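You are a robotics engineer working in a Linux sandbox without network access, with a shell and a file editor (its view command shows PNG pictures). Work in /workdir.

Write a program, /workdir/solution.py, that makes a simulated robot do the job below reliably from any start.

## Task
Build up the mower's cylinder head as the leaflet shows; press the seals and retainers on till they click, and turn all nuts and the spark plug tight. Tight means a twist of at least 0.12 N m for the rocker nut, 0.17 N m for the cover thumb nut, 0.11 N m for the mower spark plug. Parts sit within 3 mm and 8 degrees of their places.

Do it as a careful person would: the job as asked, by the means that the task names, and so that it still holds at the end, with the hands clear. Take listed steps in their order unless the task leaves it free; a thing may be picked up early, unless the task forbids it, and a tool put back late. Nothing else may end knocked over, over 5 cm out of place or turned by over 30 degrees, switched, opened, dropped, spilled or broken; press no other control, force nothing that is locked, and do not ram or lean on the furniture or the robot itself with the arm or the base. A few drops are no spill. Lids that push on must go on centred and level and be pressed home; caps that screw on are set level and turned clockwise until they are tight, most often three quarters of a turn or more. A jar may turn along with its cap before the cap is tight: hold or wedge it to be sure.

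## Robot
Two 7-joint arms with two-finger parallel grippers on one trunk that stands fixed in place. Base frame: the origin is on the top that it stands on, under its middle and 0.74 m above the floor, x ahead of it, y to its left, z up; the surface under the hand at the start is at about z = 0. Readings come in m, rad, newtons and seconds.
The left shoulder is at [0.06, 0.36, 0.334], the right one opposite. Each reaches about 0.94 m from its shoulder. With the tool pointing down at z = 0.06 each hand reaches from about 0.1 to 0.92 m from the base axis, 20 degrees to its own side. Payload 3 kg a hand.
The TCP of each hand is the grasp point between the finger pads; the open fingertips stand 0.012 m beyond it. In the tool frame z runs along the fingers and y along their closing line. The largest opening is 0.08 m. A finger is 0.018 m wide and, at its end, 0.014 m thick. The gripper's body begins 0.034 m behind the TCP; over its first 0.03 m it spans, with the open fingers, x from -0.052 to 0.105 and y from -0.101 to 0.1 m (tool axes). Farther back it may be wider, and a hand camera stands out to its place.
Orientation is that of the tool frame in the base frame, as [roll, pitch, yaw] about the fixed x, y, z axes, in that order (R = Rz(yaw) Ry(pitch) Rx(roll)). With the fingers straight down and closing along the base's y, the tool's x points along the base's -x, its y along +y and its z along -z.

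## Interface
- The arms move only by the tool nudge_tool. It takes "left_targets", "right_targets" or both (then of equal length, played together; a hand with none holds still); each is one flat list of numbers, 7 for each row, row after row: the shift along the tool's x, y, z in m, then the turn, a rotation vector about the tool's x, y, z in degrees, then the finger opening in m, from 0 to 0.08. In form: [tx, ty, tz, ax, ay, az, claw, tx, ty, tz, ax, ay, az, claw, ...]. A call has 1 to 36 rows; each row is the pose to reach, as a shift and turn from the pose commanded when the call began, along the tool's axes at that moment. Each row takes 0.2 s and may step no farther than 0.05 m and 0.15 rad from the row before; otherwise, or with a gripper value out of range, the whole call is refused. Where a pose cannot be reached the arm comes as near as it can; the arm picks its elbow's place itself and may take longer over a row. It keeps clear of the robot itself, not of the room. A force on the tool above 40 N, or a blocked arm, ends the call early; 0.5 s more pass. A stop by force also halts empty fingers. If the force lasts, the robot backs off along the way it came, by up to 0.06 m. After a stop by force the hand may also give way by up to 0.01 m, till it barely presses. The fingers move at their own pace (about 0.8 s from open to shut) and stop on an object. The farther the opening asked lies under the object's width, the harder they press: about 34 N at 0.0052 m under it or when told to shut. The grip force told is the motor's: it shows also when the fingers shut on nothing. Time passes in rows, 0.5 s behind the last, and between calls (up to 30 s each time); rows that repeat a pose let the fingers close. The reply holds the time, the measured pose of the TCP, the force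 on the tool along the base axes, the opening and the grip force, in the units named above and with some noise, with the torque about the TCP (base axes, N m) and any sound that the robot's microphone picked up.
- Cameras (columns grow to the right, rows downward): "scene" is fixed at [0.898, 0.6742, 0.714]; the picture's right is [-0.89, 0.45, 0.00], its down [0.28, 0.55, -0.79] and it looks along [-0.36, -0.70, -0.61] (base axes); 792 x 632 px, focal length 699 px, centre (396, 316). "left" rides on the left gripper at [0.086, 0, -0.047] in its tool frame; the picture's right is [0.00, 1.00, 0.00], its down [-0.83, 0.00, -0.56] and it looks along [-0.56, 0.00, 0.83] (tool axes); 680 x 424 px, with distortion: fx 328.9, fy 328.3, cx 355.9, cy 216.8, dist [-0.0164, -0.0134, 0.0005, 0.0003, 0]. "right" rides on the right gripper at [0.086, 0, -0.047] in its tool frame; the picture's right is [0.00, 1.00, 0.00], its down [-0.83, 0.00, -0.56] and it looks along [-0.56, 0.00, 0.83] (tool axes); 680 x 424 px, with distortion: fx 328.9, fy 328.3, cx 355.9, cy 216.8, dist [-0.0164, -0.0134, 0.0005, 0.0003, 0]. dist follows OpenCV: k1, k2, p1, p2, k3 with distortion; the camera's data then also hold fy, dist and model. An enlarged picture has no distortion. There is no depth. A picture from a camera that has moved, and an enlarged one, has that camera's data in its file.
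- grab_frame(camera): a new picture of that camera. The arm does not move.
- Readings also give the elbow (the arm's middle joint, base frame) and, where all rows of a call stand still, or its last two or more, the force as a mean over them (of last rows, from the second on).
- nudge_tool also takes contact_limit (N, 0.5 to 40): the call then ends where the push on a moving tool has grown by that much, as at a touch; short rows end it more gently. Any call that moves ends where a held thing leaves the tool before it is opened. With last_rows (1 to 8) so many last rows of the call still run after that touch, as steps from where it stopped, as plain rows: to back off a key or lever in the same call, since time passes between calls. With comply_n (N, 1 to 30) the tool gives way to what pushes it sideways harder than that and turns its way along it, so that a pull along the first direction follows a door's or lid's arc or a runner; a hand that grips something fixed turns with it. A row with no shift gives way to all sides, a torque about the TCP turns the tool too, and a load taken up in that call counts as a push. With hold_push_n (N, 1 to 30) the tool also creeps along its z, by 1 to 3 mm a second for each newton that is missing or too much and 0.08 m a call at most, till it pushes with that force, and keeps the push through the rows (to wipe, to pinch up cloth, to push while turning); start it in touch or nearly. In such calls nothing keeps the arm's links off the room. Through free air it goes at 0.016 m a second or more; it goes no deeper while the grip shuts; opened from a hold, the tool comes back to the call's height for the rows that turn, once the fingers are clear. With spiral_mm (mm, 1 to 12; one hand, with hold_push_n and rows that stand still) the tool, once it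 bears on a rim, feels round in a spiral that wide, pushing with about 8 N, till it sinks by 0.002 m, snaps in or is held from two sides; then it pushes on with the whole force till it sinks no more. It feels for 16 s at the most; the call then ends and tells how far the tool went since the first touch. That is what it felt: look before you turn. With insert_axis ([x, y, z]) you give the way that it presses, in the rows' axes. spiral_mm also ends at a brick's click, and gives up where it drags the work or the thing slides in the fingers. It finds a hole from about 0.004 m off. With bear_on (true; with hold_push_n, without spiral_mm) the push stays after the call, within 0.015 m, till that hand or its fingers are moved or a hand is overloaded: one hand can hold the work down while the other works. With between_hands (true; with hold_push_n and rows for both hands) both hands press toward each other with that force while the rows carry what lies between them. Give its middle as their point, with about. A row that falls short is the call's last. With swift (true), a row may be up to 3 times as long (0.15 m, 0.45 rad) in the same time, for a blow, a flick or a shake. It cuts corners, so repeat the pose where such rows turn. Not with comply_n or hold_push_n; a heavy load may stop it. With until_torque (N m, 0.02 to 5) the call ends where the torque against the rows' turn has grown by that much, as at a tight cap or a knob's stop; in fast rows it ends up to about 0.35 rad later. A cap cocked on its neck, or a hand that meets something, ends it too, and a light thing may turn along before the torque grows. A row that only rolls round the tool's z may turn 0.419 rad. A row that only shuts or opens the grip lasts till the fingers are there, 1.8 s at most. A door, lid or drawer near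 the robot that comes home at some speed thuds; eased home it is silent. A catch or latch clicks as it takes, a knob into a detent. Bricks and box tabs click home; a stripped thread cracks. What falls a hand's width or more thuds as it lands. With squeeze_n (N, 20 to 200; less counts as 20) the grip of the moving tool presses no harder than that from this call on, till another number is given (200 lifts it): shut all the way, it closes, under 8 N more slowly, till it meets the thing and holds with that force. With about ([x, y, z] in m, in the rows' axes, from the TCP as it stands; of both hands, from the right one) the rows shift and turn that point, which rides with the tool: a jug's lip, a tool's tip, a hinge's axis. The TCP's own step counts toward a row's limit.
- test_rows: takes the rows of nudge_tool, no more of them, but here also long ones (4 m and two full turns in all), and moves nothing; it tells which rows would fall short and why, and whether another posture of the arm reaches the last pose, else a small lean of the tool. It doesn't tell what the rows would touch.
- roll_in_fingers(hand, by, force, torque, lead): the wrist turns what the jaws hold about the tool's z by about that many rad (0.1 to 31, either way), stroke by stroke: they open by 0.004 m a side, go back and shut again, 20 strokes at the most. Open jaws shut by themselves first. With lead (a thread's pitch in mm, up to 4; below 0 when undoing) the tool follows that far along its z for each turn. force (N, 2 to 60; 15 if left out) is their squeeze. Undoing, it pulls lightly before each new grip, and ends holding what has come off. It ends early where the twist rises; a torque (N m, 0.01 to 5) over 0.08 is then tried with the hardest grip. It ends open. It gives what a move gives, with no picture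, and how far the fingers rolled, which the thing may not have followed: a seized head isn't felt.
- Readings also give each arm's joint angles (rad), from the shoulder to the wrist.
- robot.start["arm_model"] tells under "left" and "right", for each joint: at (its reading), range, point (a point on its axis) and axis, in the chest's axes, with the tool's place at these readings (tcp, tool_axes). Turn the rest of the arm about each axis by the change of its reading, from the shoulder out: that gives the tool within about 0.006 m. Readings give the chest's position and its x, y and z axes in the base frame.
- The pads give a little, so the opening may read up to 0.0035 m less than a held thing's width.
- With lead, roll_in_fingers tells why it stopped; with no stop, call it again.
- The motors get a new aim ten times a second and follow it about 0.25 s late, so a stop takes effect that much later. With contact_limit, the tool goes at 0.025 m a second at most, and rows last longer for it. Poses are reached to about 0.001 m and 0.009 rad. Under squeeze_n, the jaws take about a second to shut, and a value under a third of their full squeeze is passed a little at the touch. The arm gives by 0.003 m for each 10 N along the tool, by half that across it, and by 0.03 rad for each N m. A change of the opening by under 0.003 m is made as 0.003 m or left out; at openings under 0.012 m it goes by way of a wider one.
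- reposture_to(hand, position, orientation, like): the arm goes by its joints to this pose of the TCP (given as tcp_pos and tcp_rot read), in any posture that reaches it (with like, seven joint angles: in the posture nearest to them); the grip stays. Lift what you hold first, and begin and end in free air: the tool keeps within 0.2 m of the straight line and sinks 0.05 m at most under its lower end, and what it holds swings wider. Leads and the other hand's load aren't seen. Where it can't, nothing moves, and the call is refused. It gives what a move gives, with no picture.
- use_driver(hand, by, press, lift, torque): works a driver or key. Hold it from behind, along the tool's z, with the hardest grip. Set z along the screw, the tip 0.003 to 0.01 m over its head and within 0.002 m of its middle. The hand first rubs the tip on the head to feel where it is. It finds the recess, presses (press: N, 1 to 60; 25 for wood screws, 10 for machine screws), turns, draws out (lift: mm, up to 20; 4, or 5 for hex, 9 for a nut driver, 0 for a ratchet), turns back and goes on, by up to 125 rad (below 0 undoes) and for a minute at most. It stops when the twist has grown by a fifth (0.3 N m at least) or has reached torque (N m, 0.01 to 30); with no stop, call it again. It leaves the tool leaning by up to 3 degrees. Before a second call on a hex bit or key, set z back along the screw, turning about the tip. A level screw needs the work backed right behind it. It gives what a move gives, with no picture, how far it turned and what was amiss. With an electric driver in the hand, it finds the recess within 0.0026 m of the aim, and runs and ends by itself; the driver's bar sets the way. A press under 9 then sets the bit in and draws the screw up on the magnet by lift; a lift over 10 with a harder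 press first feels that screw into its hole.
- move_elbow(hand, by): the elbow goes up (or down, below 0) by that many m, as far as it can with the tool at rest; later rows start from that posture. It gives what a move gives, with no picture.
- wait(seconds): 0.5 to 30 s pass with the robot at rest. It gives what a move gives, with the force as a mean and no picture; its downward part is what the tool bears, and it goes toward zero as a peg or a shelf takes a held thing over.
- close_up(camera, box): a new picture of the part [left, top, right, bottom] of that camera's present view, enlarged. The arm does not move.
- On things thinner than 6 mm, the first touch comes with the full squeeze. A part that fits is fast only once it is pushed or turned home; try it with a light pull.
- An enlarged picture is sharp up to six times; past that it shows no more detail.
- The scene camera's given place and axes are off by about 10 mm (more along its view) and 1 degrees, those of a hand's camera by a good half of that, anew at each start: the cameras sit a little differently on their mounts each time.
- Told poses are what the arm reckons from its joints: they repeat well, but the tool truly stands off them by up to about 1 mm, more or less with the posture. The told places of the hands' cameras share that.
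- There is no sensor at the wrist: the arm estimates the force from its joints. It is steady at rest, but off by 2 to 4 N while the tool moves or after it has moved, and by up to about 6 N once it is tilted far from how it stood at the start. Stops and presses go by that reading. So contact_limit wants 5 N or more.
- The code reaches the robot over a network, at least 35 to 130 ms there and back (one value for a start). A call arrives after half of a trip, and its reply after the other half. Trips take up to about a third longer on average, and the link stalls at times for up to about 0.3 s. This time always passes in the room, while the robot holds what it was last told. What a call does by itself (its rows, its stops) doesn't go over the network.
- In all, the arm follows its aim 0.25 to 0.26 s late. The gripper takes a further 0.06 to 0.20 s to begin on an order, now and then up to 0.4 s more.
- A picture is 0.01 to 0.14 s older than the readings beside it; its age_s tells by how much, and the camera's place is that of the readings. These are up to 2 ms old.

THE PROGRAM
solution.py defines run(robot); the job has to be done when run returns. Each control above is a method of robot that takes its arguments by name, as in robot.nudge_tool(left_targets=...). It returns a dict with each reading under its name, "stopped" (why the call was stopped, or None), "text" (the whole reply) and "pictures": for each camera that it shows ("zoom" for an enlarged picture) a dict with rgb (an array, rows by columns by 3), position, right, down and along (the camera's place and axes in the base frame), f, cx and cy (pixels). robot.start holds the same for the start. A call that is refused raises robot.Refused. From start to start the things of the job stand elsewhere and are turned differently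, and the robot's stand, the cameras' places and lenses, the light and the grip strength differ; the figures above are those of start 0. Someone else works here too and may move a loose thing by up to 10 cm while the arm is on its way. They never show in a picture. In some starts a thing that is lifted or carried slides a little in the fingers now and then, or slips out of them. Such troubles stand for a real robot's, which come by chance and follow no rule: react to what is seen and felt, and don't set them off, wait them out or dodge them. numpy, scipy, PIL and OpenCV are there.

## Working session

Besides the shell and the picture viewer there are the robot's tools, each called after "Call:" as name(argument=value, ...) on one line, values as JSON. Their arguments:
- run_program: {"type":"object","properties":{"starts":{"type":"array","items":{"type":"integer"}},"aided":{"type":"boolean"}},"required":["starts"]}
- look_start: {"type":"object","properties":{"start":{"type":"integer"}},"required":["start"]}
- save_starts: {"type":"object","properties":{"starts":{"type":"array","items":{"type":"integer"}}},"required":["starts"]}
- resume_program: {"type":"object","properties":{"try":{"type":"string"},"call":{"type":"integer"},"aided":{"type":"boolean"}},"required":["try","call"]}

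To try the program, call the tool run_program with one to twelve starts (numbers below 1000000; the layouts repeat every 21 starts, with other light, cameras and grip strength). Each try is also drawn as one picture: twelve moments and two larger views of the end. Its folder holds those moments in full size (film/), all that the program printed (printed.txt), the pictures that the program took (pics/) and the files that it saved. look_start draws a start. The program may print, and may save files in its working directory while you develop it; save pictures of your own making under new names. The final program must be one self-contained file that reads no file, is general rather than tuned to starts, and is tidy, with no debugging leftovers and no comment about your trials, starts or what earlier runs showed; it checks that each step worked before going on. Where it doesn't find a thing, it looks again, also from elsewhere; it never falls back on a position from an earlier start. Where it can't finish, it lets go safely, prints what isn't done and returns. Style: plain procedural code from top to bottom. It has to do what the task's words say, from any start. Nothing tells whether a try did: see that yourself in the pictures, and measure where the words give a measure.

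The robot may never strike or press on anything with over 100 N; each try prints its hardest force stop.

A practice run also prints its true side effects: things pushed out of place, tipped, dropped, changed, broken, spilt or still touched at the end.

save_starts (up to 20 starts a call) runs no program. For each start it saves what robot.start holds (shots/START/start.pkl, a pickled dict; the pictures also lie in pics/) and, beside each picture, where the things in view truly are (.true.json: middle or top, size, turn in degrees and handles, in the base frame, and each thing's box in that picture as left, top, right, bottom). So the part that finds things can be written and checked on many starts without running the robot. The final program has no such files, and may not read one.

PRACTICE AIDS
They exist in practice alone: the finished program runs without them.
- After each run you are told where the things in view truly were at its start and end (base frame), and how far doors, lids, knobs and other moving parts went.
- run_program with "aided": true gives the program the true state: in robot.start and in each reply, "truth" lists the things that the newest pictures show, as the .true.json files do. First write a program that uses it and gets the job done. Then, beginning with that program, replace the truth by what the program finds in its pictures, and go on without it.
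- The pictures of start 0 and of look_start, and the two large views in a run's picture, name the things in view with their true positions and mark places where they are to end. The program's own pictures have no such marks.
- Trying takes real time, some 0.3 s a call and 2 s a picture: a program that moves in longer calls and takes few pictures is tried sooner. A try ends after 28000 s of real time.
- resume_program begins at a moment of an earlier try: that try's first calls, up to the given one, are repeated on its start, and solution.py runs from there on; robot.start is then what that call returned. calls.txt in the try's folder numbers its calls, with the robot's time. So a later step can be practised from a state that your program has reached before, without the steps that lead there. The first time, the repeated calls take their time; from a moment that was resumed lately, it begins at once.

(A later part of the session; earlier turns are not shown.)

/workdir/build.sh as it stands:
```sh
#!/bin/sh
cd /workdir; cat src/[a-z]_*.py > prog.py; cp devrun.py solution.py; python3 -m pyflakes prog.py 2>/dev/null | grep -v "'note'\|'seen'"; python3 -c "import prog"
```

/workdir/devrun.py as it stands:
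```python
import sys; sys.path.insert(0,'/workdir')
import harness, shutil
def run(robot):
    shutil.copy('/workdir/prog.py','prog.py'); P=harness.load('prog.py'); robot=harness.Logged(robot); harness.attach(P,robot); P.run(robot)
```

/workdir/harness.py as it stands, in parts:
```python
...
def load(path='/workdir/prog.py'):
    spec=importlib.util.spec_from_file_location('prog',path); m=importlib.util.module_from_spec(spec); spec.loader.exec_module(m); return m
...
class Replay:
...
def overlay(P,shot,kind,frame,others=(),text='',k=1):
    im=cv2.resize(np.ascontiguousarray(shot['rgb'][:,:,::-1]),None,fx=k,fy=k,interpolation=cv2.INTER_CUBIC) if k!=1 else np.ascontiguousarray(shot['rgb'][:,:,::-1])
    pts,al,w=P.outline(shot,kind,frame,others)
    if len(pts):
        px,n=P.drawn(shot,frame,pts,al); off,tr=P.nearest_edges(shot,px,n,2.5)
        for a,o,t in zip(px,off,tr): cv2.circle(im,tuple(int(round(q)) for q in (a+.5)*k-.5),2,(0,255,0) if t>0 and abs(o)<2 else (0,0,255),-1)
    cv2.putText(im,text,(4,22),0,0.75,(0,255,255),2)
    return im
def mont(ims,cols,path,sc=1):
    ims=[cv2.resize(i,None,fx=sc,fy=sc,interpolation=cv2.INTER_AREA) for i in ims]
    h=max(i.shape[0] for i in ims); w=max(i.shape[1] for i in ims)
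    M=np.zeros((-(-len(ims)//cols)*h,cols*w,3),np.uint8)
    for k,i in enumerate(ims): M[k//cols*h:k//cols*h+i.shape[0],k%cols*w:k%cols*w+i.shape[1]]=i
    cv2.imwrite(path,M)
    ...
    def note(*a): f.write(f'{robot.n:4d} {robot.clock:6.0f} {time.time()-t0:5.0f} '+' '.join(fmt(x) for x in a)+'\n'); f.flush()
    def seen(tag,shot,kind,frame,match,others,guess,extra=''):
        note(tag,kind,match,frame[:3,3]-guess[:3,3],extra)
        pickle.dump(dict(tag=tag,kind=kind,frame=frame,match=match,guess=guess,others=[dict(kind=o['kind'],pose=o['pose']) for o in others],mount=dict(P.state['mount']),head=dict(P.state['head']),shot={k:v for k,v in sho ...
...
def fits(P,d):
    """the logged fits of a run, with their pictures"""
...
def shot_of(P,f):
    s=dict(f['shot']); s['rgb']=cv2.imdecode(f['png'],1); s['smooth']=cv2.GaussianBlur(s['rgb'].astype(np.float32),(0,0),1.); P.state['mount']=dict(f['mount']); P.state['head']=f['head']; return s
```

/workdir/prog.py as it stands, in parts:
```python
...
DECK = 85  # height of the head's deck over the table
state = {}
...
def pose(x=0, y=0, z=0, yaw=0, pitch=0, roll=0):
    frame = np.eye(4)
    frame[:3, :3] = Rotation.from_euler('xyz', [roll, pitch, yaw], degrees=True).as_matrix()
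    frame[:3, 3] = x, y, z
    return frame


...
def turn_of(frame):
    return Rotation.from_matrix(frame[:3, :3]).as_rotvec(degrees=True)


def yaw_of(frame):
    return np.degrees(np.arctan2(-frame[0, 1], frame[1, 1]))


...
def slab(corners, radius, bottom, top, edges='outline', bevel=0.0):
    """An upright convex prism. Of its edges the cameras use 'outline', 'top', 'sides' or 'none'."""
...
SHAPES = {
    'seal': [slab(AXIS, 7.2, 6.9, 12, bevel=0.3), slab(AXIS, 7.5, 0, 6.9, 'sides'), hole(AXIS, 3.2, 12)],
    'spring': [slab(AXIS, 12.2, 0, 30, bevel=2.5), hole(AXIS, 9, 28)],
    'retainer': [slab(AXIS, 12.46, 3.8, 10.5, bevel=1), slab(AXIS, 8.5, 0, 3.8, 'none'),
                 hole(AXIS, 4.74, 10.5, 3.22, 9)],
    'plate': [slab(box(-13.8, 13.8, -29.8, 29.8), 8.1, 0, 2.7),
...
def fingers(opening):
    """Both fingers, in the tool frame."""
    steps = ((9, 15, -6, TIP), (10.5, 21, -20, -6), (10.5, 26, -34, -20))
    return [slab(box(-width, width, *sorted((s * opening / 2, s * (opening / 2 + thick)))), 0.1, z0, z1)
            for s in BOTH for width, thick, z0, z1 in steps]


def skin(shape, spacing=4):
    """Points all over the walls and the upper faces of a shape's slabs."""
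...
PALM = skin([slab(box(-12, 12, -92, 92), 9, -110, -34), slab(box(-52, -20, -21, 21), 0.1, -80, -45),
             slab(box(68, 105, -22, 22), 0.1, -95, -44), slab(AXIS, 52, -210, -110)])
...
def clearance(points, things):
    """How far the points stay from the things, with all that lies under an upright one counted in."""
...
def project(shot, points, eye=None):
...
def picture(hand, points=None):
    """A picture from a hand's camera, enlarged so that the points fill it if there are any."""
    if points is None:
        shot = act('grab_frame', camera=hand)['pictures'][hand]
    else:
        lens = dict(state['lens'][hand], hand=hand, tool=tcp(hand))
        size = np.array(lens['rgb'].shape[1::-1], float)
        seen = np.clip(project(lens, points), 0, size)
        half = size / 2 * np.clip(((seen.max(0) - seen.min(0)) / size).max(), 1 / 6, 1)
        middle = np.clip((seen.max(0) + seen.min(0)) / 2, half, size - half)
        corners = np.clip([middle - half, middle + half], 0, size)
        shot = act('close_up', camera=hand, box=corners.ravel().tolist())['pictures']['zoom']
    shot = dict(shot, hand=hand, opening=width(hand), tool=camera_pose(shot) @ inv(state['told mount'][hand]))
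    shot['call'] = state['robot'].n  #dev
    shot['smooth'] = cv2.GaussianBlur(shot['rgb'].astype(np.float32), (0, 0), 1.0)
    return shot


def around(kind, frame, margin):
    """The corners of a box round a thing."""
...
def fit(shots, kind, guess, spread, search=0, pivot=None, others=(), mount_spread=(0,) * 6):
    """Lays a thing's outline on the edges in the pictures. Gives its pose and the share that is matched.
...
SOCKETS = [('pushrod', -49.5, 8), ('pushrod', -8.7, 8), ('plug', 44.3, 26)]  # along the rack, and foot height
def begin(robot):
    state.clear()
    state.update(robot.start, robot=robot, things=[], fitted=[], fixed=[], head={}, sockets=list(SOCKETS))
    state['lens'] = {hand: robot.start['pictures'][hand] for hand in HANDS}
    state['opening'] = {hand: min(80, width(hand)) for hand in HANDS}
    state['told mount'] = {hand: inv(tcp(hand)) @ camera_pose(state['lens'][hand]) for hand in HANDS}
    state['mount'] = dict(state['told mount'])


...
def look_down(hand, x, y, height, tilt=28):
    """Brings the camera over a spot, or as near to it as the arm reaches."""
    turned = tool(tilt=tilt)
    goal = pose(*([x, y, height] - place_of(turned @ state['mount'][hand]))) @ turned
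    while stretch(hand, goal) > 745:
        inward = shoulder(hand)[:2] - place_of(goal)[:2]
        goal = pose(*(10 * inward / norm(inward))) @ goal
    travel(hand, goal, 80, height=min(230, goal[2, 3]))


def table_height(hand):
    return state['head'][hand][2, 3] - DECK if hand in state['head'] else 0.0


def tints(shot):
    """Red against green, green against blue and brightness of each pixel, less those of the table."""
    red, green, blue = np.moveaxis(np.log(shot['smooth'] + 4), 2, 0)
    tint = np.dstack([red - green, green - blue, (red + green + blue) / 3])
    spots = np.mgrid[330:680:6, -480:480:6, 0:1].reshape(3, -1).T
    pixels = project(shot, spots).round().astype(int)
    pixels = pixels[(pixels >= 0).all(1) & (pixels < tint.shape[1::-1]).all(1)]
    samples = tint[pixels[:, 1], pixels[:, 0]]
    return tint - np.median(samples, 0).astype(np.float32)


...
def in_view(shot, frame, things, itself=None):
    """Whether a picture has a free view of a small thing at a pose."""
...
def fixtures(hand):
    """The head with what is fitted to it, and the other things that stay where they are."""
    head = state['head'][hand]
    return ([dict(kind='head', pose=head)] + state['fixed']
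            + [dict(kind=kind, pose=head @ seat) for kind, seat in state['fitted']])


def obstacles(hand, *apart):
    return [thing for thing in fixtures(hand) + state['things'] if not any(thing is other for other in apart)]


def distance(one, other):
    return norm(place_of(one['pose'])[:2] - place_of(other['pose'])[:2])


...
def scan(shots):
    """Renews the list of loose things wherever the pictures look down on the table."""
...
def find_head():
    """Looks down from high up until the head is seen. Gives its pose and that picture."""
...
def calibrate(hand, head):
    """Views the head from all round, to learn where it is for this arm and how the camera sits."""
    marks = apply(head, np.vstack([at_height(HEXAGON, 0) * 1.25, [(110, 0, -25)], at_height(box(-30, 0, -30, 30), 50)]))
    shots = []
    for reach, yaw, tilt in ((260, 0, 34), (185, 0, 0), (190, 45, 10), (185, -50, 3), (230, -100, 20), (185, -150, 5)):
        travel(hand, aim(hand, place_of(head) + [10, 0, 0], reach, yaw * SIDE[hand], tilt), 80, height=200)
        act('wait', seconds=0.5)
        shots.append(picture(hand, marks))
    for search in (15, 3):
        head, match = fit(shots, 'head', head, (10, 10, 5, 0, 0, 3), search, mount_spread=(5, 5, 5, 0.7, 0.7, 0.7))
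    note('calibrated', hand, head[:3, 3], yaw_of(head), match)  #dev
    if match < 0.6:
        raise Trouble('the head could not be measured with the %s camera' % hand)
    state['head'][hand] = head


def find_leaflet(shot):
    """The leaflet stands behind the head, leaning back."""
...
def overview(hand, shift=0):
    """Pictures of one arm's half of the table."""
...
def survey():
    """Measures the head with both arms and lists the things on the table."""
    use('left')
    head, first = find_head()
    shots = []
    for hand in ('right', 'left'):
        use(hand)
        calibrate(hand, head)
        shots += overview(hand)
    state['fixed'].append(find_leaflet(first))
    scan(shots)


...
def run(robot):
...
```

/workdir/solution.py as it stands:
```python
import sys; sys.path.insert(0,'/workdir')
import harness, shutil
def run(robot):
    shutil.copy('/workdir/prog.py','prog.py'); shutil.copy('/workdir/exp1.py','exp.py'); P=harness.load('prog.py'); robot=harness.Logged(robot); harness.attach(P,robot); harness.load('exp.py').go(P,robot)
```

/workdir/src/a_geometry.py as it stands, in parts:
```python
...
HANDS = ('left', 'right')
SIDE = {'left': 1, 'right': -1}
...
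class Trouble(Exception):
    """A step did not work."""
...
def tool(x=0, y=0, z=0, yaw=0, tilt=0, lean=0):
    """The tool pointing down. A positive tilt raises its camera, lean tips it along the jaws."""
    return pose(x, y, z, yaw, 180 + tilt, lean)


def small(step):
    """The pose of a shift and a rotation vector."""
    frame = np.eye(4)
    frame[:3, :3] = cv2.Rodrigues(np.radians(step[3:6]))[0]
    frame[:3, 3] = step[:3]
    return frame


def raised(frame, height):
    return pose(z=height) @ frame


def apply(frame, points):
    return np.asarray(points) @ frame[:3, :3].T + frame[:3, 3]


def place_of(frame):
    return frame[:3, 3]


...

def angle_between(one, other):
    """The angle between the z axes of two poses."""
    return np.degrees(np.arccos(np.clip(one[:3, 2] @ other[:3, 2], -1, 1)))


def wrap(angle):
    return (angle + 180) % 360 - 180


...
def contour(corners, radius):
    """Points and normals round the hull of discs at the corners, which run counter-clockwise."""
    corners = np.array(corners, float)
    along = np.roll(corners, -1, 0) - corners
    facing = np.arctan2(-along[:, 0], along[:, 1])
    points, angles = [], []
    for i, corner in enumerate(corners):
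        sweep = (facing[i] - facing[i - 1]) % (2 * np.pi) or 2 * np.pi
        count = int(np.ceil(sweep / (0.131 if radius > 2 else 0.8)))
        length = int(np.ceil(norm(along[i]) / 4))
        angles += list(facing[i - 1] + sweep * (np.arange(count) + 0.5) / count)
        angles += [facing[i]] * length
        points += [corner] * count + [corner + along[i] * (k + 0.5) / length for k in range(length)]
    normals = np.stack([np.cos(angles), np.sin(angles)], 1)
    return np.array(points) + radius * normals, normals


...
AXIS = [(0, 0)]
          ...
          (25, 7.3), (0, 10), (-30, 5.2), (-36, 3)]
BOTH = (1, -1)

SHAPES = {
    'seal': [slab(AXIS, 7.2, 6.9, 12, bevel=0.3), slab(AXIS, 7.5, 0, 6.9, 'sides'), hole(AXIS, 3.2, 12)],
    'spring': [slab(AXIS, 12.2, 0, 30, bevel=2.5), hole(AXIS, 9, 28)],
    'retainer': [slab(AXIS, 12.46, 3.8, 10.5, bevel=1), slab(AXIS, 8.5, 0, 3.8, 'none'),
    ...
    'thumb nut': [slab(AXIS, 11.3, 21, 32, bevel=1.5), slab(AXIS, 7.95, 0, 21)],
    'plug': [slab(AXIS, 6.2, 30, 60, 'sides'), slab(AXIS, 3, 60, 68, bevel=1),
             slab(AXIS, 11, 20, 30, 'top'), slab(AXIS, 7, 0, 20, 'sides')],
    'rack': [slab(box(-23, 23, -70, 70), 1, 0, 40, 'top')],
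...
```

View /workdir/pics/a.png

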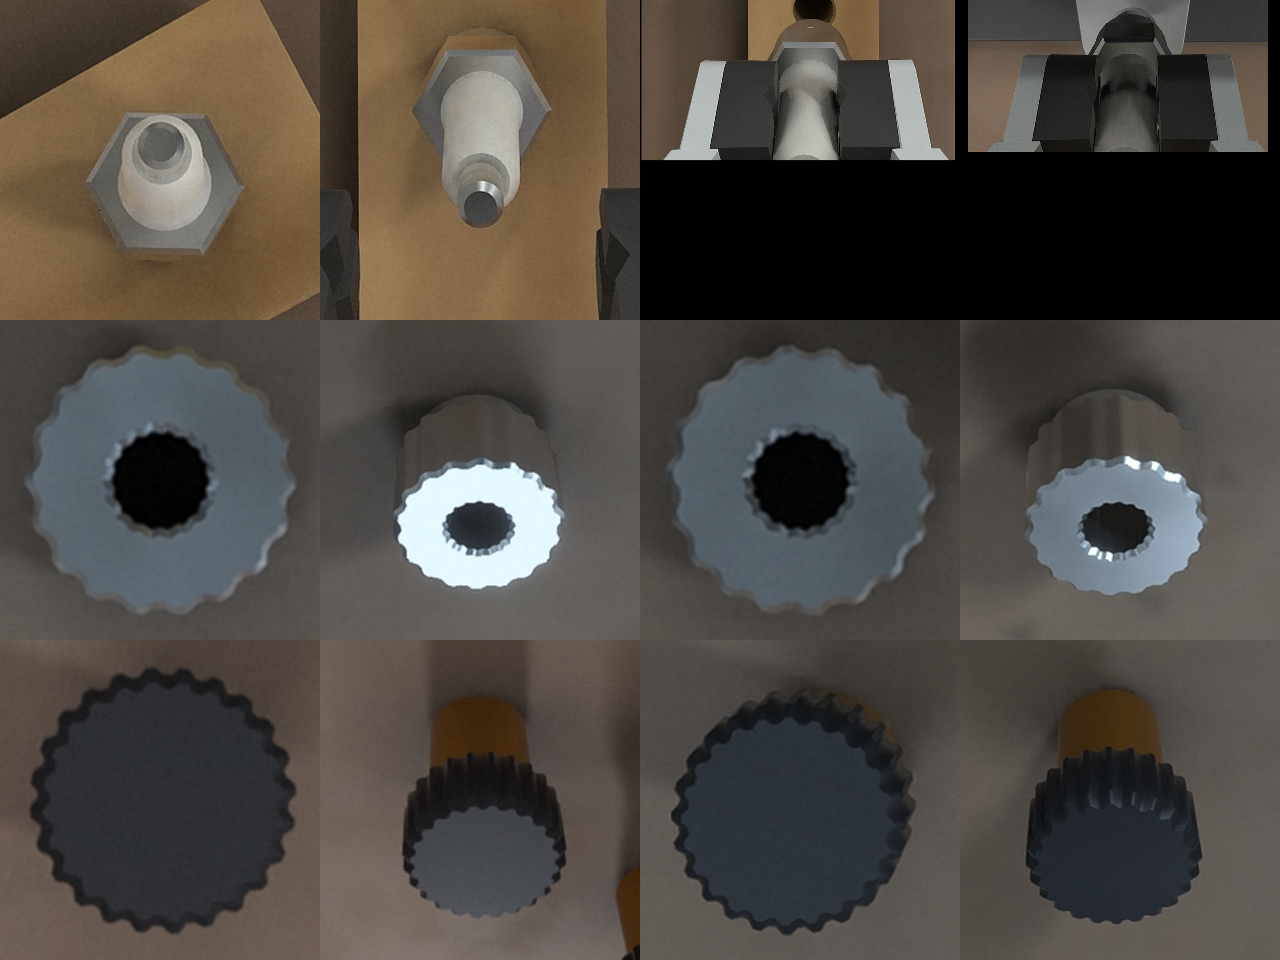

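```bash
cd /workdir; cat > t4.py <<'E'
import harness,sys,numpy as np,cv2
P=harness.load(); P.state.update(mount={},head={})
F=[[f for f in harness.fits(P,'runs/'+d) if f['kind']=='plug'] for d in ('020_start9','020_start1')]
for G in F:
    for f in G: f['s']=harness.shot_of(P,f)
def model(p):
    R,ht,r0,r1,r2,it,rt,top,rb,rthr,zc=p
    hx=[(R*np.cos(a),R*np.sin(a)) for a in np.radians(np.arange(0,360,60))]
    return [P.slab(hx,.1,ht-10,ht,'top',.6),P.slab(P.AXIS,r0,ht,ht+8,'sides'),P.slab(P.AXIS,r1,ht+8,ht+18,'sides'),P.slab(P.AXIS,r2,ht+18,it,'sides'),P.slab(P.AXIS,rt,it,top,bevel=1),P.slab(P.AXIS,rb,zc,ht-10,'sides'),P.slab(P.AXIS,rthr,0,zc,'outline')]
def score(p,show=False):
    P.SHAPES['plug']=model(p); tot=0; ims=[]
    for G in F:
        P.state['mount']=dict(G[0]['mount'])
        if 'fr' not in G[0]:
            G[0]['fr']=max((P.fit([G[0]['s'],G[1]['s']],'plug',G[0]['frame']@P.pose(yaw=y),(2,2,.3,1,1,8),3,others=G[0]['others']) for y in (0,15,30,45)),key=lambda e:e[1])[0]
        fr,m=P.fit([G[0]['s'],G[1]['s']],'plug',G[0]['fr'],(1,1,.01,1,1,3),0,others=G[0]['others']); tot+=m
        if show:
            G[0]['fr']=fr; print(m,fr[:3,3].round(1),P.turn_of(P.pose(yaw=-P.yaw_of(fr))@fr).round(1),G[0]['frame'][:3,3].round(1))
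            ims+=[harness.overlay(P,g['s'],'plug',fr,g['others']) for g in G[:2]]
    if show: harness.mont(ims,2,'pics/a.png',.8)
    return tot
p=np.array([11.9,30,6.3,5.8,5.3,60,3,68,9.5,7,12.]); st=np.array([.3,1,.25,.25,.25,2,.2,.7,.6,0,0])
best=score(p)
for it in range(3):
    for i in np.flatnonzero(st):
        for sg in (1,-1):
            q=p.copy(); q[i]+=sg*st[i]; s=score(q)
            if s>best+.003: best,p=s,q; break
print(p,best); score(p,True)
E
time python3 t4.py
```

```text
[11.9  30.    6.8   5.8   5.55 62.    3.2  68.    9.5   7.   12.  ] 1.684408608237013
0.8418184656970606 [369.3 256.8  27.1] [0.4 0.5 0. ] [370.6 256.5  27.1]
0.8425901425399526 [375.3 381.   26.7] [0.3 0.2 0. ] [376.6 381.7  26.8]
real	0m10.139s
user	0m10.241s
sys	0m0.096s
```

View /workdir/pics/a.png

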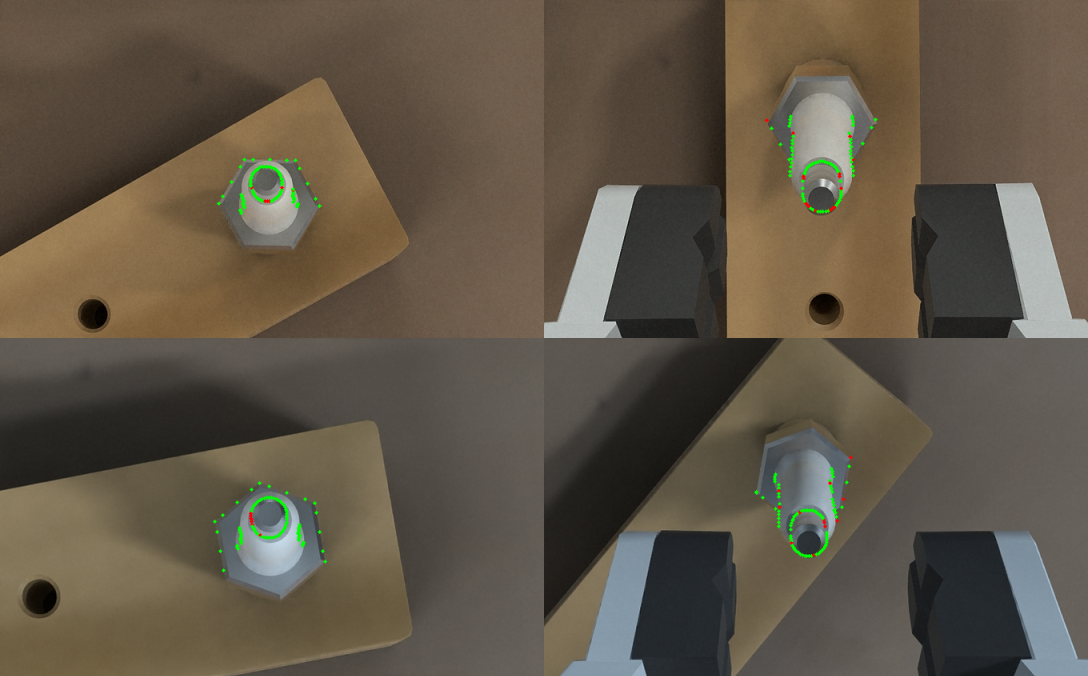

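```bash
cd /workdir; sed -i 's/length = int(np.ceil(norm(along\[i\]) \/ 4))/length = int(np.ceil(norm(along[i]) \/ (4 if norm(along[i]) > 15 else 2)))/' src/a_geometry.py; ./build.sh; sed -i "s/ht-10,ht,'top',.6)/ht-10,ht,'top')/; s/^p=np.array(\[11.9,30,6.3,5.8,5.3,60,3,68/p=np.array([11.9,29.5,6.5,5.9,5.5,61,3.1,68/" t4.py; cat >> t4.py <<'E'
from numpy.linalg import inv
ims=[]
for G in F:
    P.state['mount']=dict(G[0]['mount'])
    held=inv(G[2]['s']['tool'])@G[2]['guess']; d=G[0]['fr'][:3,3]-G[0]['frame'][:3,3]
    for g in G[2:4]:
        T=g['s']['tool']; guess=T@held
        guess=P.pose(*guess[:3,3],P.yaw_of(G[0]['fr'])+P.yaw_of(T)-P.yaw_of(G[2]['s']['tool']))
        fr,m=P.fit([g['s']],'plug',guess,(0.5,0.5,1,0.5,1.5,1.5),3,T@P.pose(z=6)); print(m,(fr[:3,3]-guess[:3,3]).round(1),P.turn_of(inv(guess)@fr).round(1),d.round(1), (inv(T)@fr)[:3,3].round(1))
        ims.append(harness.overlay(P,g['s'],'plug',fr)[150:,150:530])
harness.mont(ims,4,'pics/b.png',.9)
E
python3 t4.py
```

```text
[11.9  29.5   6.75  5.9   5.5  63.    3.1  68.    9.5   7.   12.  ] 1.6895742745148459
0.8095327387282364 [369.3 256.8  27.2] [0.4 0.4 0. ] [370.6 256.5  27.1]
0.8800415357866095 [375.4 380.9  26.8] [0.1 0.  0. ] [376.6 381.7  26.8]
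0.7741414897121622 [ 0.5 -1.4  1.1] [-0.6  0.1 -0.4] [-1.3  0.3  0.1] [-28.   -0.2  37.7]
0.6544606249653765 [ 0.   0.4 -0.4] [-0.8  0.3 -0.4] [-1.3  0.3  0.1] [-27.8   0.4  39.8]
0.784352277862025 [ 0.9 -0.8  1.1] [-0.2  0.4 -0.5] [-1.2 -0.8  0. ] [-28.2  -0.1  36.8]
0.7797659753883519 [-0.6  0.1 -1.4] [-0.8 -0.5  0.5] [-1.2 -0.8  0. ] [-28.1   0.   40. ]
```

View /workdir/pics/b.png

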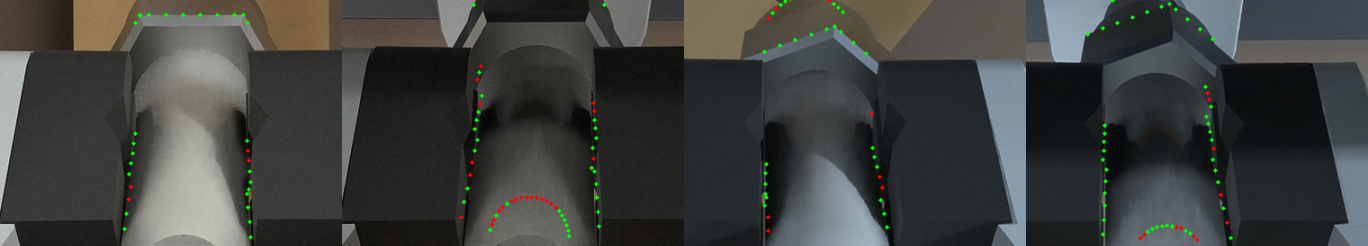

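```bash
cd /workdir; cp -r src src_v1; python3 - <<'E'
import re
def sub(path,old,new):
    s=open(path).read(); assert s.count(old)==1,(path,old,s.count(old)); open(path,'w').write(s.replace(old,new))
a='src/a_geometry.py'
sub(a,"""    'plug': [slab(AXIS, 6.2, 30, 60, 'sides'), slab(AXIS, 3, 60, 68, bevel=1),
             slab(AXIS, 11, 20, 30, 'top'), slab(AXIS, 7, 0, 20, 'sides')],""",
"""    'plug': [slab(SPANNER_FLATS, 0.1, 19.5, 29.5, 'top'), slab(AXIS, 3.1, 62, 68, bevel=1)]
    + [slab(AXIS, radius, bottom, top, 'sides') for radius, bottom, top in (
        (7, 0, 12), (9.5, 12, 19.5), (6.6, 29.5, 38), (5.9, 38, 48), (5.5, 48, 62))],""")
sub(a,"BOTH = (1, -1)\n","SPANNER_FLATS = [(11.9 * np.cos(angle), 11.9 * np.sin(angle)) for angle in np.radians(range(0, 360, 60))]\nBOTH = (1, -1)\n")
sub(a,"slab(AXIS, 12.2, 0, 30, bevel=2.5)","slab(AXIS, 12.2, 2.5, 30, bevel=2.5)")
sub(a,'''def angle_between(one, other):
    """The angle between the z axes of two poses."""
    return np.degrees(np.arccos(np.clip(one[:3, 2] @ other[:3, 2], -1, 1)))
''','''def angle_between(one, other):
    """The angle between the z axes of two poses."""
    return np.degrees(np.arccos(np.clip(one[:3, 2] @ other[:3, 2], -1, 1)))


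def alike(one, other, shift, turn):
    return norm(place_of(one) - place_of(other)) < shift and norm(turn_of(inv(one) @ other)) < turn
''')
E
cat > src/b_motion.py <<'E'


# ---------------------------------------------------------------- moving the arms

def act(name, **arguments):
    try:
        reply = getattr(state['robot'], name)(**arguments)
    except state['robot'].Refused as refusal:
        raise Trouble('%s was refused: %s' % (name, refusal))
    state.update({key: value for key, value in reply.items() if key.startswith(HANDS)})
    state['clicked'] |= 'snap' in str(reply.get('heard'))
    if reply.get('heard') or reply.get('stopped') and 'contact_limit' not in arguments: note('  !', name, reply.get('heard'), reply.get('stopped'))  #dev
    return reply


def tcp(hand):
    return pose(*np.multiply(state[hand + '_tcp_pos'], 1000), *np.degrees(state[hand + '_tcp_rot'])[::-1])


def width(hand):
    return state[hand + '_gripper_width'] * 1000


def shoulder(hand):
    return np.array([60, 360 * SIDE[hand], 334])


def bearing(hand, frame):
    x, y, _ = place_of(frame) - shoulder(hand)
    return np.degrees(np.arctan2(y, x))


def inward(hand, frame):
    """The direction across the tool, in its own axes, in which the arm leaves the wrist."""
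    across = apply(inv(frame), shoulder(hand) + [0, 0, 100]) * [1, 1, 0]
    return across / norm(across)


def wrist_roll(hand, frame):
    """About how far the last joint stands from the middle of its range."""
    x, y, _ = inward(hand, frame)
    return wrap(np.degrees(np.arctan2(y, x)) + 45 * SIDE[hand])


def sixth_joint(hand, frame):
    return apply(frame, 88 * inward(hand, frame) - [0, 0, 210])


def stretch(hand, frame):
    """How far the arm has to reach from its shoulder."""
    return norm(sixth_joint(hand, frame) - shoulder(hand))


def reachable(hand, frame):
    """Whether the wrist's range, the arm's length and the fold of its elbow allow a pose."""
    fold = norm((sixth_joint(hand, frame) - shoulder(hand))[:2])
    return abs(wrist_roll(hand, frame)) < 140 and stretch(hand, frame) < 697 and fold > 230


def play_rows(hand, rows, **options):
    """Runs rows of shift, turn and opening, as nudge_tool takes them but in mm."""
    state['opening'][hand] = rows[-1][6]
    scaled = np.array(rows, float) * [0.001, 0.001, 0.001, 1, 1, 1, 0.001]
    return act('nudge_tool', **{hand + '_targets': scaled.ravel().tolist()}, **options)


def play(hand, poses, openings=None, **options):
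    back = inv(tcp(hand))
    openings = np.broadcast_to(state['opening'][hand] if openings is None else openings, len(poses))
    return play_rows(hand, [[*place_of(back @ goal), *turn_of(back @ goal), opening]
                            for goal, opening in zip(poses, openings)], **options)


def jaws(hand, opening):
    return play_rows(hand, [[0, 0, 0, 0, 0, 0, opening]])


def line(hand, start, goal, step=45):
    """Poses from start to goal, turning about the vertical the way round that the wrist allows."""
    spin = wrist_roll(hand, goal) - wrist_roll(hand, start) + wrap(bearing(hand, goal) - bearing(hand, start))
    spin += wrap(yaw_of(goal) - yaw_of(start) - spin)
    rest = turn_of(inv(pose(yaw=spin) @ start) @ goal)
    shift = place_of(goal) - place_of(start)
    count = int(max(1, np.ceil(norm(shift) / step), np.ceil((abs(spin) + norm(rest)) / 8)))
    poses = []
    for share in np.arange(1, count + 1) / count:
        poses.append(pose(yaw=spin * share) @ start @ small([0, 0, 0, *(rest * share)]))
        poses[-1][:3, 3] = place_of(start) + shift * share
    return poses


def follow(hand, poses, openings=None, **options):
    """Goes through any number of poses. Tells whether it was stopped on the way."""
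    openings = np.broadcast_to(state['opening'][hand] if openings is None else openings, len(poses))
    while poses:
        back = inv(tcp(hand))
        count = next((i for i, p in enumerate(poses) if i == 36 or i and norm(turn_of(back @ p)) > 165), len(poses))
        if play(hand, poses[:count], openings[:count], **options)['stopped']:
            return True
        poses, openings = poses[count:], openings[count:]
    return False


def move(hand, goal, step=45, **options):
    return follow(hand, line(hand, tcp(hand), goal, step), **options)


def feel(hand, goal, limit=6):
    """Moves slowly to a pose. Tells whether something was met on the way."""
    return move(hand, goal, max(5, norm(place_of(goal) - place_of(tcp(hand))) / 34), contact_limit=limit)


def settle(hand, goal, tolerance=0.7):
    for _ in range(2):
        if not alike(tcp(hand), goal, tolerance, 0.5):
            follow(hand, line(hand, tcp(hand), goal) + [goal])


def travel(hand, goal, opening=None, height=230):
    """Goes up, across in front of the leaflet and down to a pose. The jaws move once they are up."""
    start = tcp(hand)
    way = [raised(start, max(0, height - start[2, 3])), raised(goal, max(0, height - goal[2, 3]))]
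    if norm(place_of(goal)[:2] - place_of(start)[:2]) > 100 and min(way[0][2, 3], way[1][2, 3]) < 320:
        way[1:1] = [pose(x=410 - end[0, 3]) @ end for end in way if end[0, 3] < 400]
    legs = [line(hand, begin, end) if not np.allclose(begin, end) else []
            for begin, end in zip([start] + way, way + [goal])]
    poses = sum(legs, []) + [goal]
    before = state['opening'][hand]
    openings = [before if opening is None or index < len(legs[0]) else opening for index in range(len(poses))]
    if follow(hand, poses, openings) or not alike(tcp(hand), goal, 6, 4):
        raise Trouble('the %s arm did not get to its place' % hand)


def raise_elbow(hand):
    """Brings the elbow back up if it has swung out to the side."""
    side = np.cross(sixth_joint(hand, tcp(hand)) - shoulder(hand), [0, 0, 1])
    if abs((np.multiply(state[hand + '_elbow'], 1000) - shoulder(hand)) @ side) > 100 * norm(side):
        before = state[hand + '_elbow']  #dev
        act('move_elbow', hand=hand, by=0.2)
        note('elbow', before, state[hand + '_elbow'])  #dev


def park(hand):
    rest = tool(450, 430 * SIDE[hand], 340)
    if alike(tcp(hand), rest, 20, 10):
        return
    try:
        travel(hand, rest, height=260)
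    except Trouble:
        if tcp(hand)[2, 3] < 250:
            raise
        act('reposture_to', hand=hand, position=(place_of(rest) / 1000).tolist(), orientation=[np.pi, 0, np.pi],
            like=state['robot'].start[hand + '_joint angles'])
    raise_elbow(hand)


def other_hand(hand):
    return 'right' if hand == 'left' else 'left'


def use(hand):
    """Gives one hand the room by parking the other."""
    park(other_hand(hand))
E
head -c 300 src/c_vision.py; tail -c 200 src/a_geometry.py | od -c | tail -3
```

```text
# ---------------------------------------------------------------- pictures and outlines

def camera_pose(shot):
    frame = np.eye(4)
    frame[:3, :3] = Rotation.from_matrix(np.array([shot['right'], shot['down'], shot['along']]).T).as_matrix()
    frame[:3, 3] = np.multiply(shot['position'], 1000)0000260   (   )   )   )  \n                   r   e   t   u   r   n    
0000300   l   e   a   s   t  \n  \n  \n
0000310
```

```bash
cd /workdir; cat > build.py <<'E'
import glob,re,shutil
text='\n\n\n'.join(open(f).read().strip('\n') for f in sorted(glob.glob('src/[a-z]_*.py')))+'\n'
open('prog.py','w').write(text)
open('final.py','w').write(''.join(l for l in text.splitlines(True) if '#dev' not in l))
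E
cat > build.sh <<'E'
#!/bin/sh
cd /workdir; python3 build.py; cp devrun.py solution.py; python3 -m pyflakes final.py 2>/dev/null; python3 -c "import prog, final"
E
cat > ed.py <<'E'
def sub(path,old,new):
    import glob
    path=glob.glob('/workdir/src/%s_*.py'%path)[0] if len(path)==1 else path
    s=open(path).read(); assert s.count(old)==1,(path,old,s.count(old)); open(path,'w').write(s.replace(old,new))
E
python3 - <<'E'
from ed import sub
sub('d',"things=[], fitted=[], fixed=[], head={}, sockets=list(SOCKETS))","things=[], fitted=[], fixed=[], head={}, sockets=list(SOCKETS),\n                 load=None, clicked=False, table_tint={})")
sub('d',"""    while stretch(hand, goal) > 745:
        inward = shoulder(hand)[:2] - place_of(goal)[:2]
        goal = pose(*(10 * inward / norm(inward))) @ goal
    travel(hand, goal, 80, height=min(230, goal[2, 3]))
""","""    outward = (place_of(goal) - shoulder(hand))[:2]
    for _ in range(40):
        if stretch(hand, goal) > 660 or not reachable(hand, goal):
            goal = pose(*((-10 if stretch(hand, goal) > 500 else 10) * outward / norm(outward))) @ goal
    travel(hand, goal, 80, height=min(230, goal[2, 3]))
    raise_elbow(hand)
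""")
sub('d',"""    spots = np.mgrid[330:680:6, -480:480:6, 0:1].reshape(3, -1).T
    pixels = project(shot, spots).round().astype(int)
    pixels = pixels[(pixels >= 0).all(1) & (pixels < tint.shape[1::-1]).all(1)]
    samples = tint[pixels[:, 1], pixels[:, 0]]
    return tint - np.median(samples, 0).astype(np.float32)
""","""    if shot['wide']:
        pixels = project(shot, np.mgrid[330:680:6, -480:480:6, 0:1].reshape(3, -1).T).round().astype(int)
        pixels = pixels[(pixels >= 0).all(1) & (pixels < tint.shape[1::-1]).all(1)]
        if len(pixels) > 300:
            state['table_tint'][shot['hand']] = np.median(tint[pixels[:, 1], pixels[:, 0]], 0)
    return tint - state['table_tint'][shot['hand']].astype(np.float32)
""")
sub('c',"shot = dict(shot, hand=hand, opening=width(hand), tool=","shot = dict(shot, hand=hand, wide=points is None, opening=width(hand),\n                tool=")
sub('d',"""    use('left')
    head, first = find_head()
    shots = []
    for hand in ('right', 'left'):
        use(hand)
        calibrate(hand, head)
        shots += overview(hand)
""","""    use('left')
    head, first = find_head()
    shots = []
    for hand in ('right', 'left'):
        use(hand)
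        if not any(calibrate(hand, head) for _ in range(2)):
            raise Trouble('the head could not be measured with the %s camera' % hand)
        shots += overview(hand)
""")
sub('d',"""    if match < 0.6:
        raise Trouble('the head could not be measured with the %s camera' % hand)
    state['head'][hand] = head
""","""    if match < 0.6:
        state['mount'][hand] = state['told mount'][hand]
        return False
    state['head'][hand] = head
    return True
""")
sub('d',"""how the camera sits.\"\"\"""","""how the camera sits.\"\"\"""")
E
cat > src/e_fetch.py <<'E'
# ---------------------------------------------------------------- taking parts

# grip: height of the TCP over the part's foot. width: what the jaws read on it. The others are heights
# of the foot over the deck: where it can first touch, where the hand gets it, and where it belongs.
PARTS = {
    'seal': dict(grip=14, width=13.6, entry=44, rest=8, seat=6),
    'spring': dict(grip=30, width=23.6, entry=44, rest=2, seat=0),
    'retainer': dict(grip=14.5, width=23.3, entry=44, rest=28.5, seat=27),
    'plate': dict(grip=22, width=5.2, entry=61, rest=9.5, seat=0),
    'pushrod': dict(grip=87, width=5.3, entry=3, rest=-49.5, seat=-50.5),
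    'rocker': dict(grip=14, width=20.6, entry=61, rest=39, seat=39),
    'rocker nut': dict(grip=14, width=16.7, entry=61, rest=60, seat=54),
    'gasket': dict(grip=12.5, width=10.9, entry=20, rest=23, seat=0),
    'cover': dict(grip=93, width=25.2, entry=69, rest=4, seat=4),
    'thumb nut': dict(grip=32, width=21.5, entry=17, rest=15, seat=8),
    'plug': dict(grip=48, width=12, entry=-24.6, rest=-29.3, seat=-35.3),
}
TURNED = ('plate', 'rocker', 'gasket', 'cover')  # parts whose turn about the vertical matters
PLUG_TILT = 35  # the hand leans away from the cover while it holds the plug


def grips(kind, awkward):
    """Tool poses in a part's frame, each with a cost. Awkward ones only serve to move it aside."""
    height = PARTS[kind]['grip']
    yaws = (0, 180) if kind in ('plate', 'rocker') else range(-180, 180, 10)
    if kind == 'gasket':
        return [(tool(54 * strip, along, height - 12 - lean / 8, 90 * s, lean=-lean * strip * s) @ pose(z=-12),
                 abs(along) / 4 + 2 * (strip != s) + lean)
                for strip in BOTH for s in BOTH for along in (0, 12, -12, 24, -24) for lean in (0, 5, 10, 15, 25)]
    if awkward:
        return [(tool(z=max(height, 16) - 7 + rise, yaw=yaw, tilt=tilt) @ pose(aside, 0, -7),
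                 abs(tilt) / 8 + abs(aside) + rise)
                for yaw in yaws for tilt in (0, 15, -15, 30, -30, 45) for aside in (0, 4, -4) for rise in (0, 2, 4)]
    if kind == 'plate':
        return [(tool(4, 0, height, yaw), 0) for yaw in yaws]  # off the middle, to pass the posts
    if kind == 'cover':
        return [(tool(z=height, yaw=yaw), abs(abs(yaw) - 90) / 10) for yaw in yaws]
    tilts = {'pushrod': (0, 10, 20, 30, 40), 'plug': (PLUG_TILT, PLUG_TILT + 8)}.get(kind, (0,))
    return [(tool(z=height, yaw=yaw, tilt=tilt), (tilt - tilts[0]) / 5) for yaw in yaws for tilt in tilts]


def gripper_room(frame, opening, things):
    """How far the open gripper at a pose stays from things; nothing if it would be on the table."""
    points = apply(frame, np.vstack([skin(fingers(opening)), PALM]))
    return clearance(points, things) * (points[:, 2].min() > 0.3)


def plan_grip(hand, thing, awkward=False, apart=()):
    """The best way to take a thing: the tool's pose in its frame and the opening, or None."""
    kind, frame = thing['kind'], thing['pose']
    others = [other for other in obstacles(hand, thing, *apart)
              if (distance(other, thing) < 320 or other['kind'] == 'leaflet')
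              and not (other['kind'] == 'board' and kind == 'gasket')]
    options = [(cost + abs(wrist_roll(hand, frame @ grip)) / 60, grip) for grip, cost in grips(kind, awkward)
               if reachable(hand, frame @ grip)]
    best, least = None, np.inf
    for cost, grip in sorted(options, key=lambda option: option[0]):
        for margin, extra in ((13, 0), (7, 3)):
            if cost + extra < least:
                opening = PARTS[kind]['width'] + margin
                gap = gripper_room(raised(frame @ grip, max(0, -frame[2, 3])), opening, others)
                if gap > (1.5 if awkward else 2.5) and cost + extra + max(0, 9 - gap) < least:
                    best, least = (grip, opening), cost + extra + max(0, 9 - gap)
    return best


def within_reach(hand, thing):
    return stretch(hand, tool(*place_of(thing['pose']) + [0, 0, PARTS[thing['kind']]['grip']])) < 690


def forget(thing):
    state['things'] = [other for other in state['things'] if other is not thing]


def look_at(hand, thing):
    """Looks at a thing from straight above. Gives it with its exact pose, or None if it is not there."""
    kind = thing['kind']
    use(hand)
    look_down(hand, *place_of(thing['pose'])[:2] + [35 * ('socket' in thing), 0], 330)
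    scan([picture(hand)])
    near = [other for other in state['things'] if other['kind'] == kind and distance(other, thing) < 30]
    if not near:
        return None
    thing = min(near, key=lambda other: distance(other, thing))
    shot = picture(hand, around(kind, thing['pose'], 12))
    spread = (2, 2, 0.3, *[1.5 * ('socket' in thing)] * 2, 8 if kind == 'plug' else 3 * (kind in TURNED))
    fits = [fit([shot], kind, thing['pose'] @ pose(yaw=turn), spread, 6, others=obstacles(hand, thing))
            for turn in {'plate': (0, 180), 'rocker': (0, 180), 'plug': (0, 15, 30, 45)}.get(kind, (0,))]
    frame, match = max(fits, key=lambda entry: entry[1])
    seen('above', shot, kind, frame, match, obstacles(hand, thing), thing['pose'], [f[1] for f in fits])  #dev
    if match < 0.35:
        forget(thing)
        return None
    thing.update(pose=frame, shot=shot, spread=spread)
    return thing


def carrying_height(kind):
    """A height of the TCP at which a part clears the head and all that is on it."""
    covered = any(fitted == 'cover' for fitted, _ in state['fitted'])
    return DECK + (101 if covered else 69) + PARTS[kind]['grip'] + 18


def gripping(hand, kind):
    return state['opening'][hand] == 0 and abs(width(hand) - PARTS[kind]['width']) < 2.6


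def check_grip(hand, kind):
    if not gripping(hand, kind):
        raise Trouble('the %s is not in the hand' % kind)


def close_on(hand, kind, goal):
    """Lowers the open fingers round a part and shuts them."""
    move(hand, raised(goal, 28))
    if feel(hand, goal, 8) and feel(hand, goal, 8) and not alike(tcp(hand), goal, 2, 2):
        raise Trouble('something is in the way of the %s' % kind)
    settle(hand, goal)
    if not alike(tcp(hand), goal, 2.5, 2):
        raise Trouble('the hand does not get down to the %s' % kind)
    jaws(hand, 0)
    note('shut', kind, width(hand), state[hand + '_grasp_force'], place_of(inv(goal) @ tcp(hand)))  #dev
    check_grip(hand, kind)


def take(hand, thing, grip, opening):
    """Takes a thing that was just looked at and lifts it. It is then the load."""
    kind, frame, others = thing['kind'], thing['pose'], obstacles(hand, thing)
    travel(hand, raised(frame @ grip, 50), opening, carrying_height('thumb nut'))
    shot = picture(hand, around(kind, frame, 10))
    if in_view(shot, frame, others) or 'socket' in thing:
        there, match = fit([shot], kind, frame, thing['spread'], 4, others=others)
        seen('before', shot, kind, there, match, others, frame)  #dev
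        if match < 0.35 or norm(place_of(there) - place_of(frame)) > (6 if 'socket' in thing else 4):
            raise Trouble('the %s is no longer where it was' % kind)
        frame = fit([thing['shot'], shot], kind, frame, np.add(thing['spread'], [0, 0, 1, 0, 0, 0]), 2, others=others)[0]
        note('both', place_of(frame) - place_of(thing['pose']), place_of(frame))  #dev
    close_on(hand, kind, frame @ grip)
    held = inv(tcp(hand)) @ frame
    held[1, 3] = inv(grip)[1, 3]
    state['load'] = dict(kind=kind, hand=hand, held=held, origin=thing)
    forget(thing)
    if 'socket' in thing:
        state['sockets'].remove(thing['socket'])
    state['fixed'] += [other for other in state['things'] if other['kind'] == 'board' and kind == 'gasket']
    move(hand, raised(tcp(hand), 45), step=15)
    look_in_hand()


def look_in_hand():
    """Looks how the load lies in the fingers, and takes note if it has moved in them."""
    kind, hand, held = (state['load'][key] for key in ('kind', 'hand', 'held'))
    check_grip(hand, kind)
    shot = picture(hand, around(kind, tcp(hand) @ held, 12))
    pivot, guess, others = shot['tool'] @ pose(z=6), shot['tool'] @ held, fixtures(hand)
    spread = np.array([0.5, 0.5, 1, 0.5, 1.5, 1.5 * (kind in TURNED or kind == 'plug')])
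    frame, match = fit([shot], kind, guess, spread, 3, pivot, others)
    doubtful = match < 0.5 or kind == 'gasket' or not alike(frame, guess, 2.5, 4)
    if doubtful:
        tips = ((5, 0), (-5, 0), (10, 0), (-10, 0)) if kind == 'gasket' else ()
        for roll, pitch in tips + ((0, 0), (0, 8), (0, -8)):
            start = pivot @ pose(pitch=pitch, roll=roll) @ inv(pivot) @ guess
            rival = fit([shot], kind, start, spread * [3, 1, 4, 2, 2, 1], 8, pivot, others)
            if rival[1] > match + 0.06:
                frame, match = rival
    seen('in hand', shot, kind, frame, match, others, guess, turn_of(inv(guess) @ frame))  #dev
    if match < 0.3:
        raise Trouble('the %s does not lie in the hand as it should' % kind)
    if kind == 'pushrod' or not alike(frame, guess, 2.2 if kind in ('spring', 'plug') else 1.3, 2.5):
        state['load']['held'] = inv(shot['tool']) @ frame


def free_place(next_hand, blocked):
    """A pose on the table near the hand where it can stand its load, with room to take it again."""
    kind, hand, held = (state['load'][key] for key in ('kind', 'hand', 'held'))
    things, body, here = obstacles(hand), skin(SHAPES[kind]), dict(pose=tcp(hand) @ held)
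    spots = np.mgrid[380:606:25, -475:476:25].reshape(2, -1).T + [0, state['head'][hand][1, 3]]
    for x, y in sorted(spots, key=lambda spot: norm(spot - place_of(here['pose'])[:2])):
        for turn in (0, 45, -45, 90, -90):
            frame = pose(x, y, table_height(hand), yaw_of(here['pose']) + turn)
            thing = dict(kind=kind, pose=frame)
            if (blocked and distance(thing, blocked) < distance(here, blocked) + 45
                    or not within_reach(next_hand, thing) or clearance(apply(frame, body), things) < 25):
                break
            if (reachable(hand, frame @ inv(held)) and gripper_room(raised(frame @ inv(held), 2), 40, things) > 12
                    and plan_grip(next_hand, thing)):
                return frame
    raise Trouble('there is no free place for the %s' % kind)


def put_down(next_hand, blocked=None):
    """Stands the load on the table, away from the thing that it blocked, or back in its socket."""
    kind, hand, held, origin = (state['load'][key] for key in ('kind', 'hand', 'held', 'origin'))
    frame = origin['pose'] if 'socket' in origin else free_place(next_hand, blocked)
    note('put down', kind, place_of(frame))  #dev
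    travel(hand, raised(frame, 38 if 'socket' in origin else 12) @ inv(held), height=carrying_height(kind))
    if 'socket' in origin:
        lower(frame)
        state['sockets'].append(origin['socket'])
    else:
        feel(hand, raised(frame, -2) @ inv(held))
    release(13)
    move(hand, raised(tcp(hand), 60))
    state['things'].append(dict(origin, pose=frame, sure=0.5))


def lower(goal):
    """Lowers the load to a pose, feeling for the hole where it catches. Tells whether it got there."""
    kind, hand, held = (state['load'][key] for key in ('kind', 'hand', 'held'))
    for action in ('feel', 'feel', 'spiral', 'feel', 'spiral', 'feel'):
        if action == 'feel':
            feel(hand, raised(tcp(hand), goal[2, 3] - 2 - (tcp(hand) @ held)[2, 3]))
        else:
            play_rows(hand, [[0] * 7] * 3, hold_push_n=8, spiral_mm=3, insert_axis=(-tcp(hand)[2, :3]).tolist())
        miss = place_of(tcp(hand) @ held) - place_of(goal)
        note('lowered', action, miss, state[hand + '_ft_force'])  #dev
        check_grip(hand, kind)
        if miss[2] < 2.2:
            return True
        if norm(miss[:2]) > 2.8:
            break
    return False


def release(margin):
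    load, state['load'] = state['load'], None
    jaws(load['hand'], PARTS[load['kind']]['width'] + margin)


def movers(thing, hand):
    """The parts that it helps to move if a hand can't take a thing well, the best first."""
    near = [other for other in state['things']
            if other is not thing and other['kind'] in PARTS and distance(other, thing) < 260]
    near.sort(key=lambda other: distance(other, thing))
    yield from (other for other in near if plan_grip(hand, thing, apart=[other]))
    yield thing
    yield from (other for other in near if plan_grip(hand, thing, True, [other]))


def make_room(thing, next_hand):
    """Moves a part to where a hand can take it well, or else a part that is in its way."""
    for mover in (mover for mover in movers(thing, next_hand) if mover['kind'] not in ('gasket', 'pushrod', 'plug')):
        for hand in sorted(HANDS, key=lambda hand: -SIDE[hand] * mover['pose'][1, 3]):
            if plan_grip(hand, mover, True):
                note('make room', mover['kind'], hand)  #dev
                goal = (next_hand, None) if mover is thing else (hand, thing)
                mover = look_at(hand, mover)
                plan = mover and plan_grip(hand, mover, True)
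                if plan:
                    take(hand, mover, *plan)
                    put_down(*goal)
                return
    raise Trouble('there is no way to get hold of the %s' % thing['kind'])


def fetch(hand, kind):
    """Finds a part of a kind and takes it."""
    shifts = [0, -130, 130]
    for _ in range(8):
        known = [thing for thing in state['things'] if thing['kind'] == kind]
        if not known and not shifts:
            break
        if not known:
            shift = shifts.pop(0)
            scan(overview(other_hand(hand), shift) + overview(hand, shift))
            continue
        known.sort(key=lambda thing: (plan_grip(hand, thing) is None, -SIDE[hand] * thing['pose'][1, 3]))
        thing = look_at(hand, known[0]) if within_reach(hand, known[0]) else known[0]
        if thing is not None:
            plan = within_reach(hand, thing) and 'shot' in thing and plan_grip(hand, thing)
            if plan:
                note('plan', kind, yaw_of(thing['pose'] @ plan[0]), angle_between(tool(), plan[0]), plan[1])  #dev
                take(hand, thing, *plan)
                return
            make_room(thing, hand)
    raise Trouble('no %s is to be found' % kind)
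E
python3 - <<'E'
import harness,numpy as np
import subprocess; subprocess.run(['python3','build.py'])
P=harness.load()
for strip in (1,-1):
    for s in (1,-1):
        g=P.tool(54*strip,0,0,90*s,lean=-10*strip*s); print(strip,s,P.apply(g,[0,0,-100]).round())
E
```

```text
1 1 [71. -0. 98.]
1 -1 [71.  0. 98.]
-1 1 [-71.  -0.  98.]
-1 -1 [-71.   0.  98.]
```

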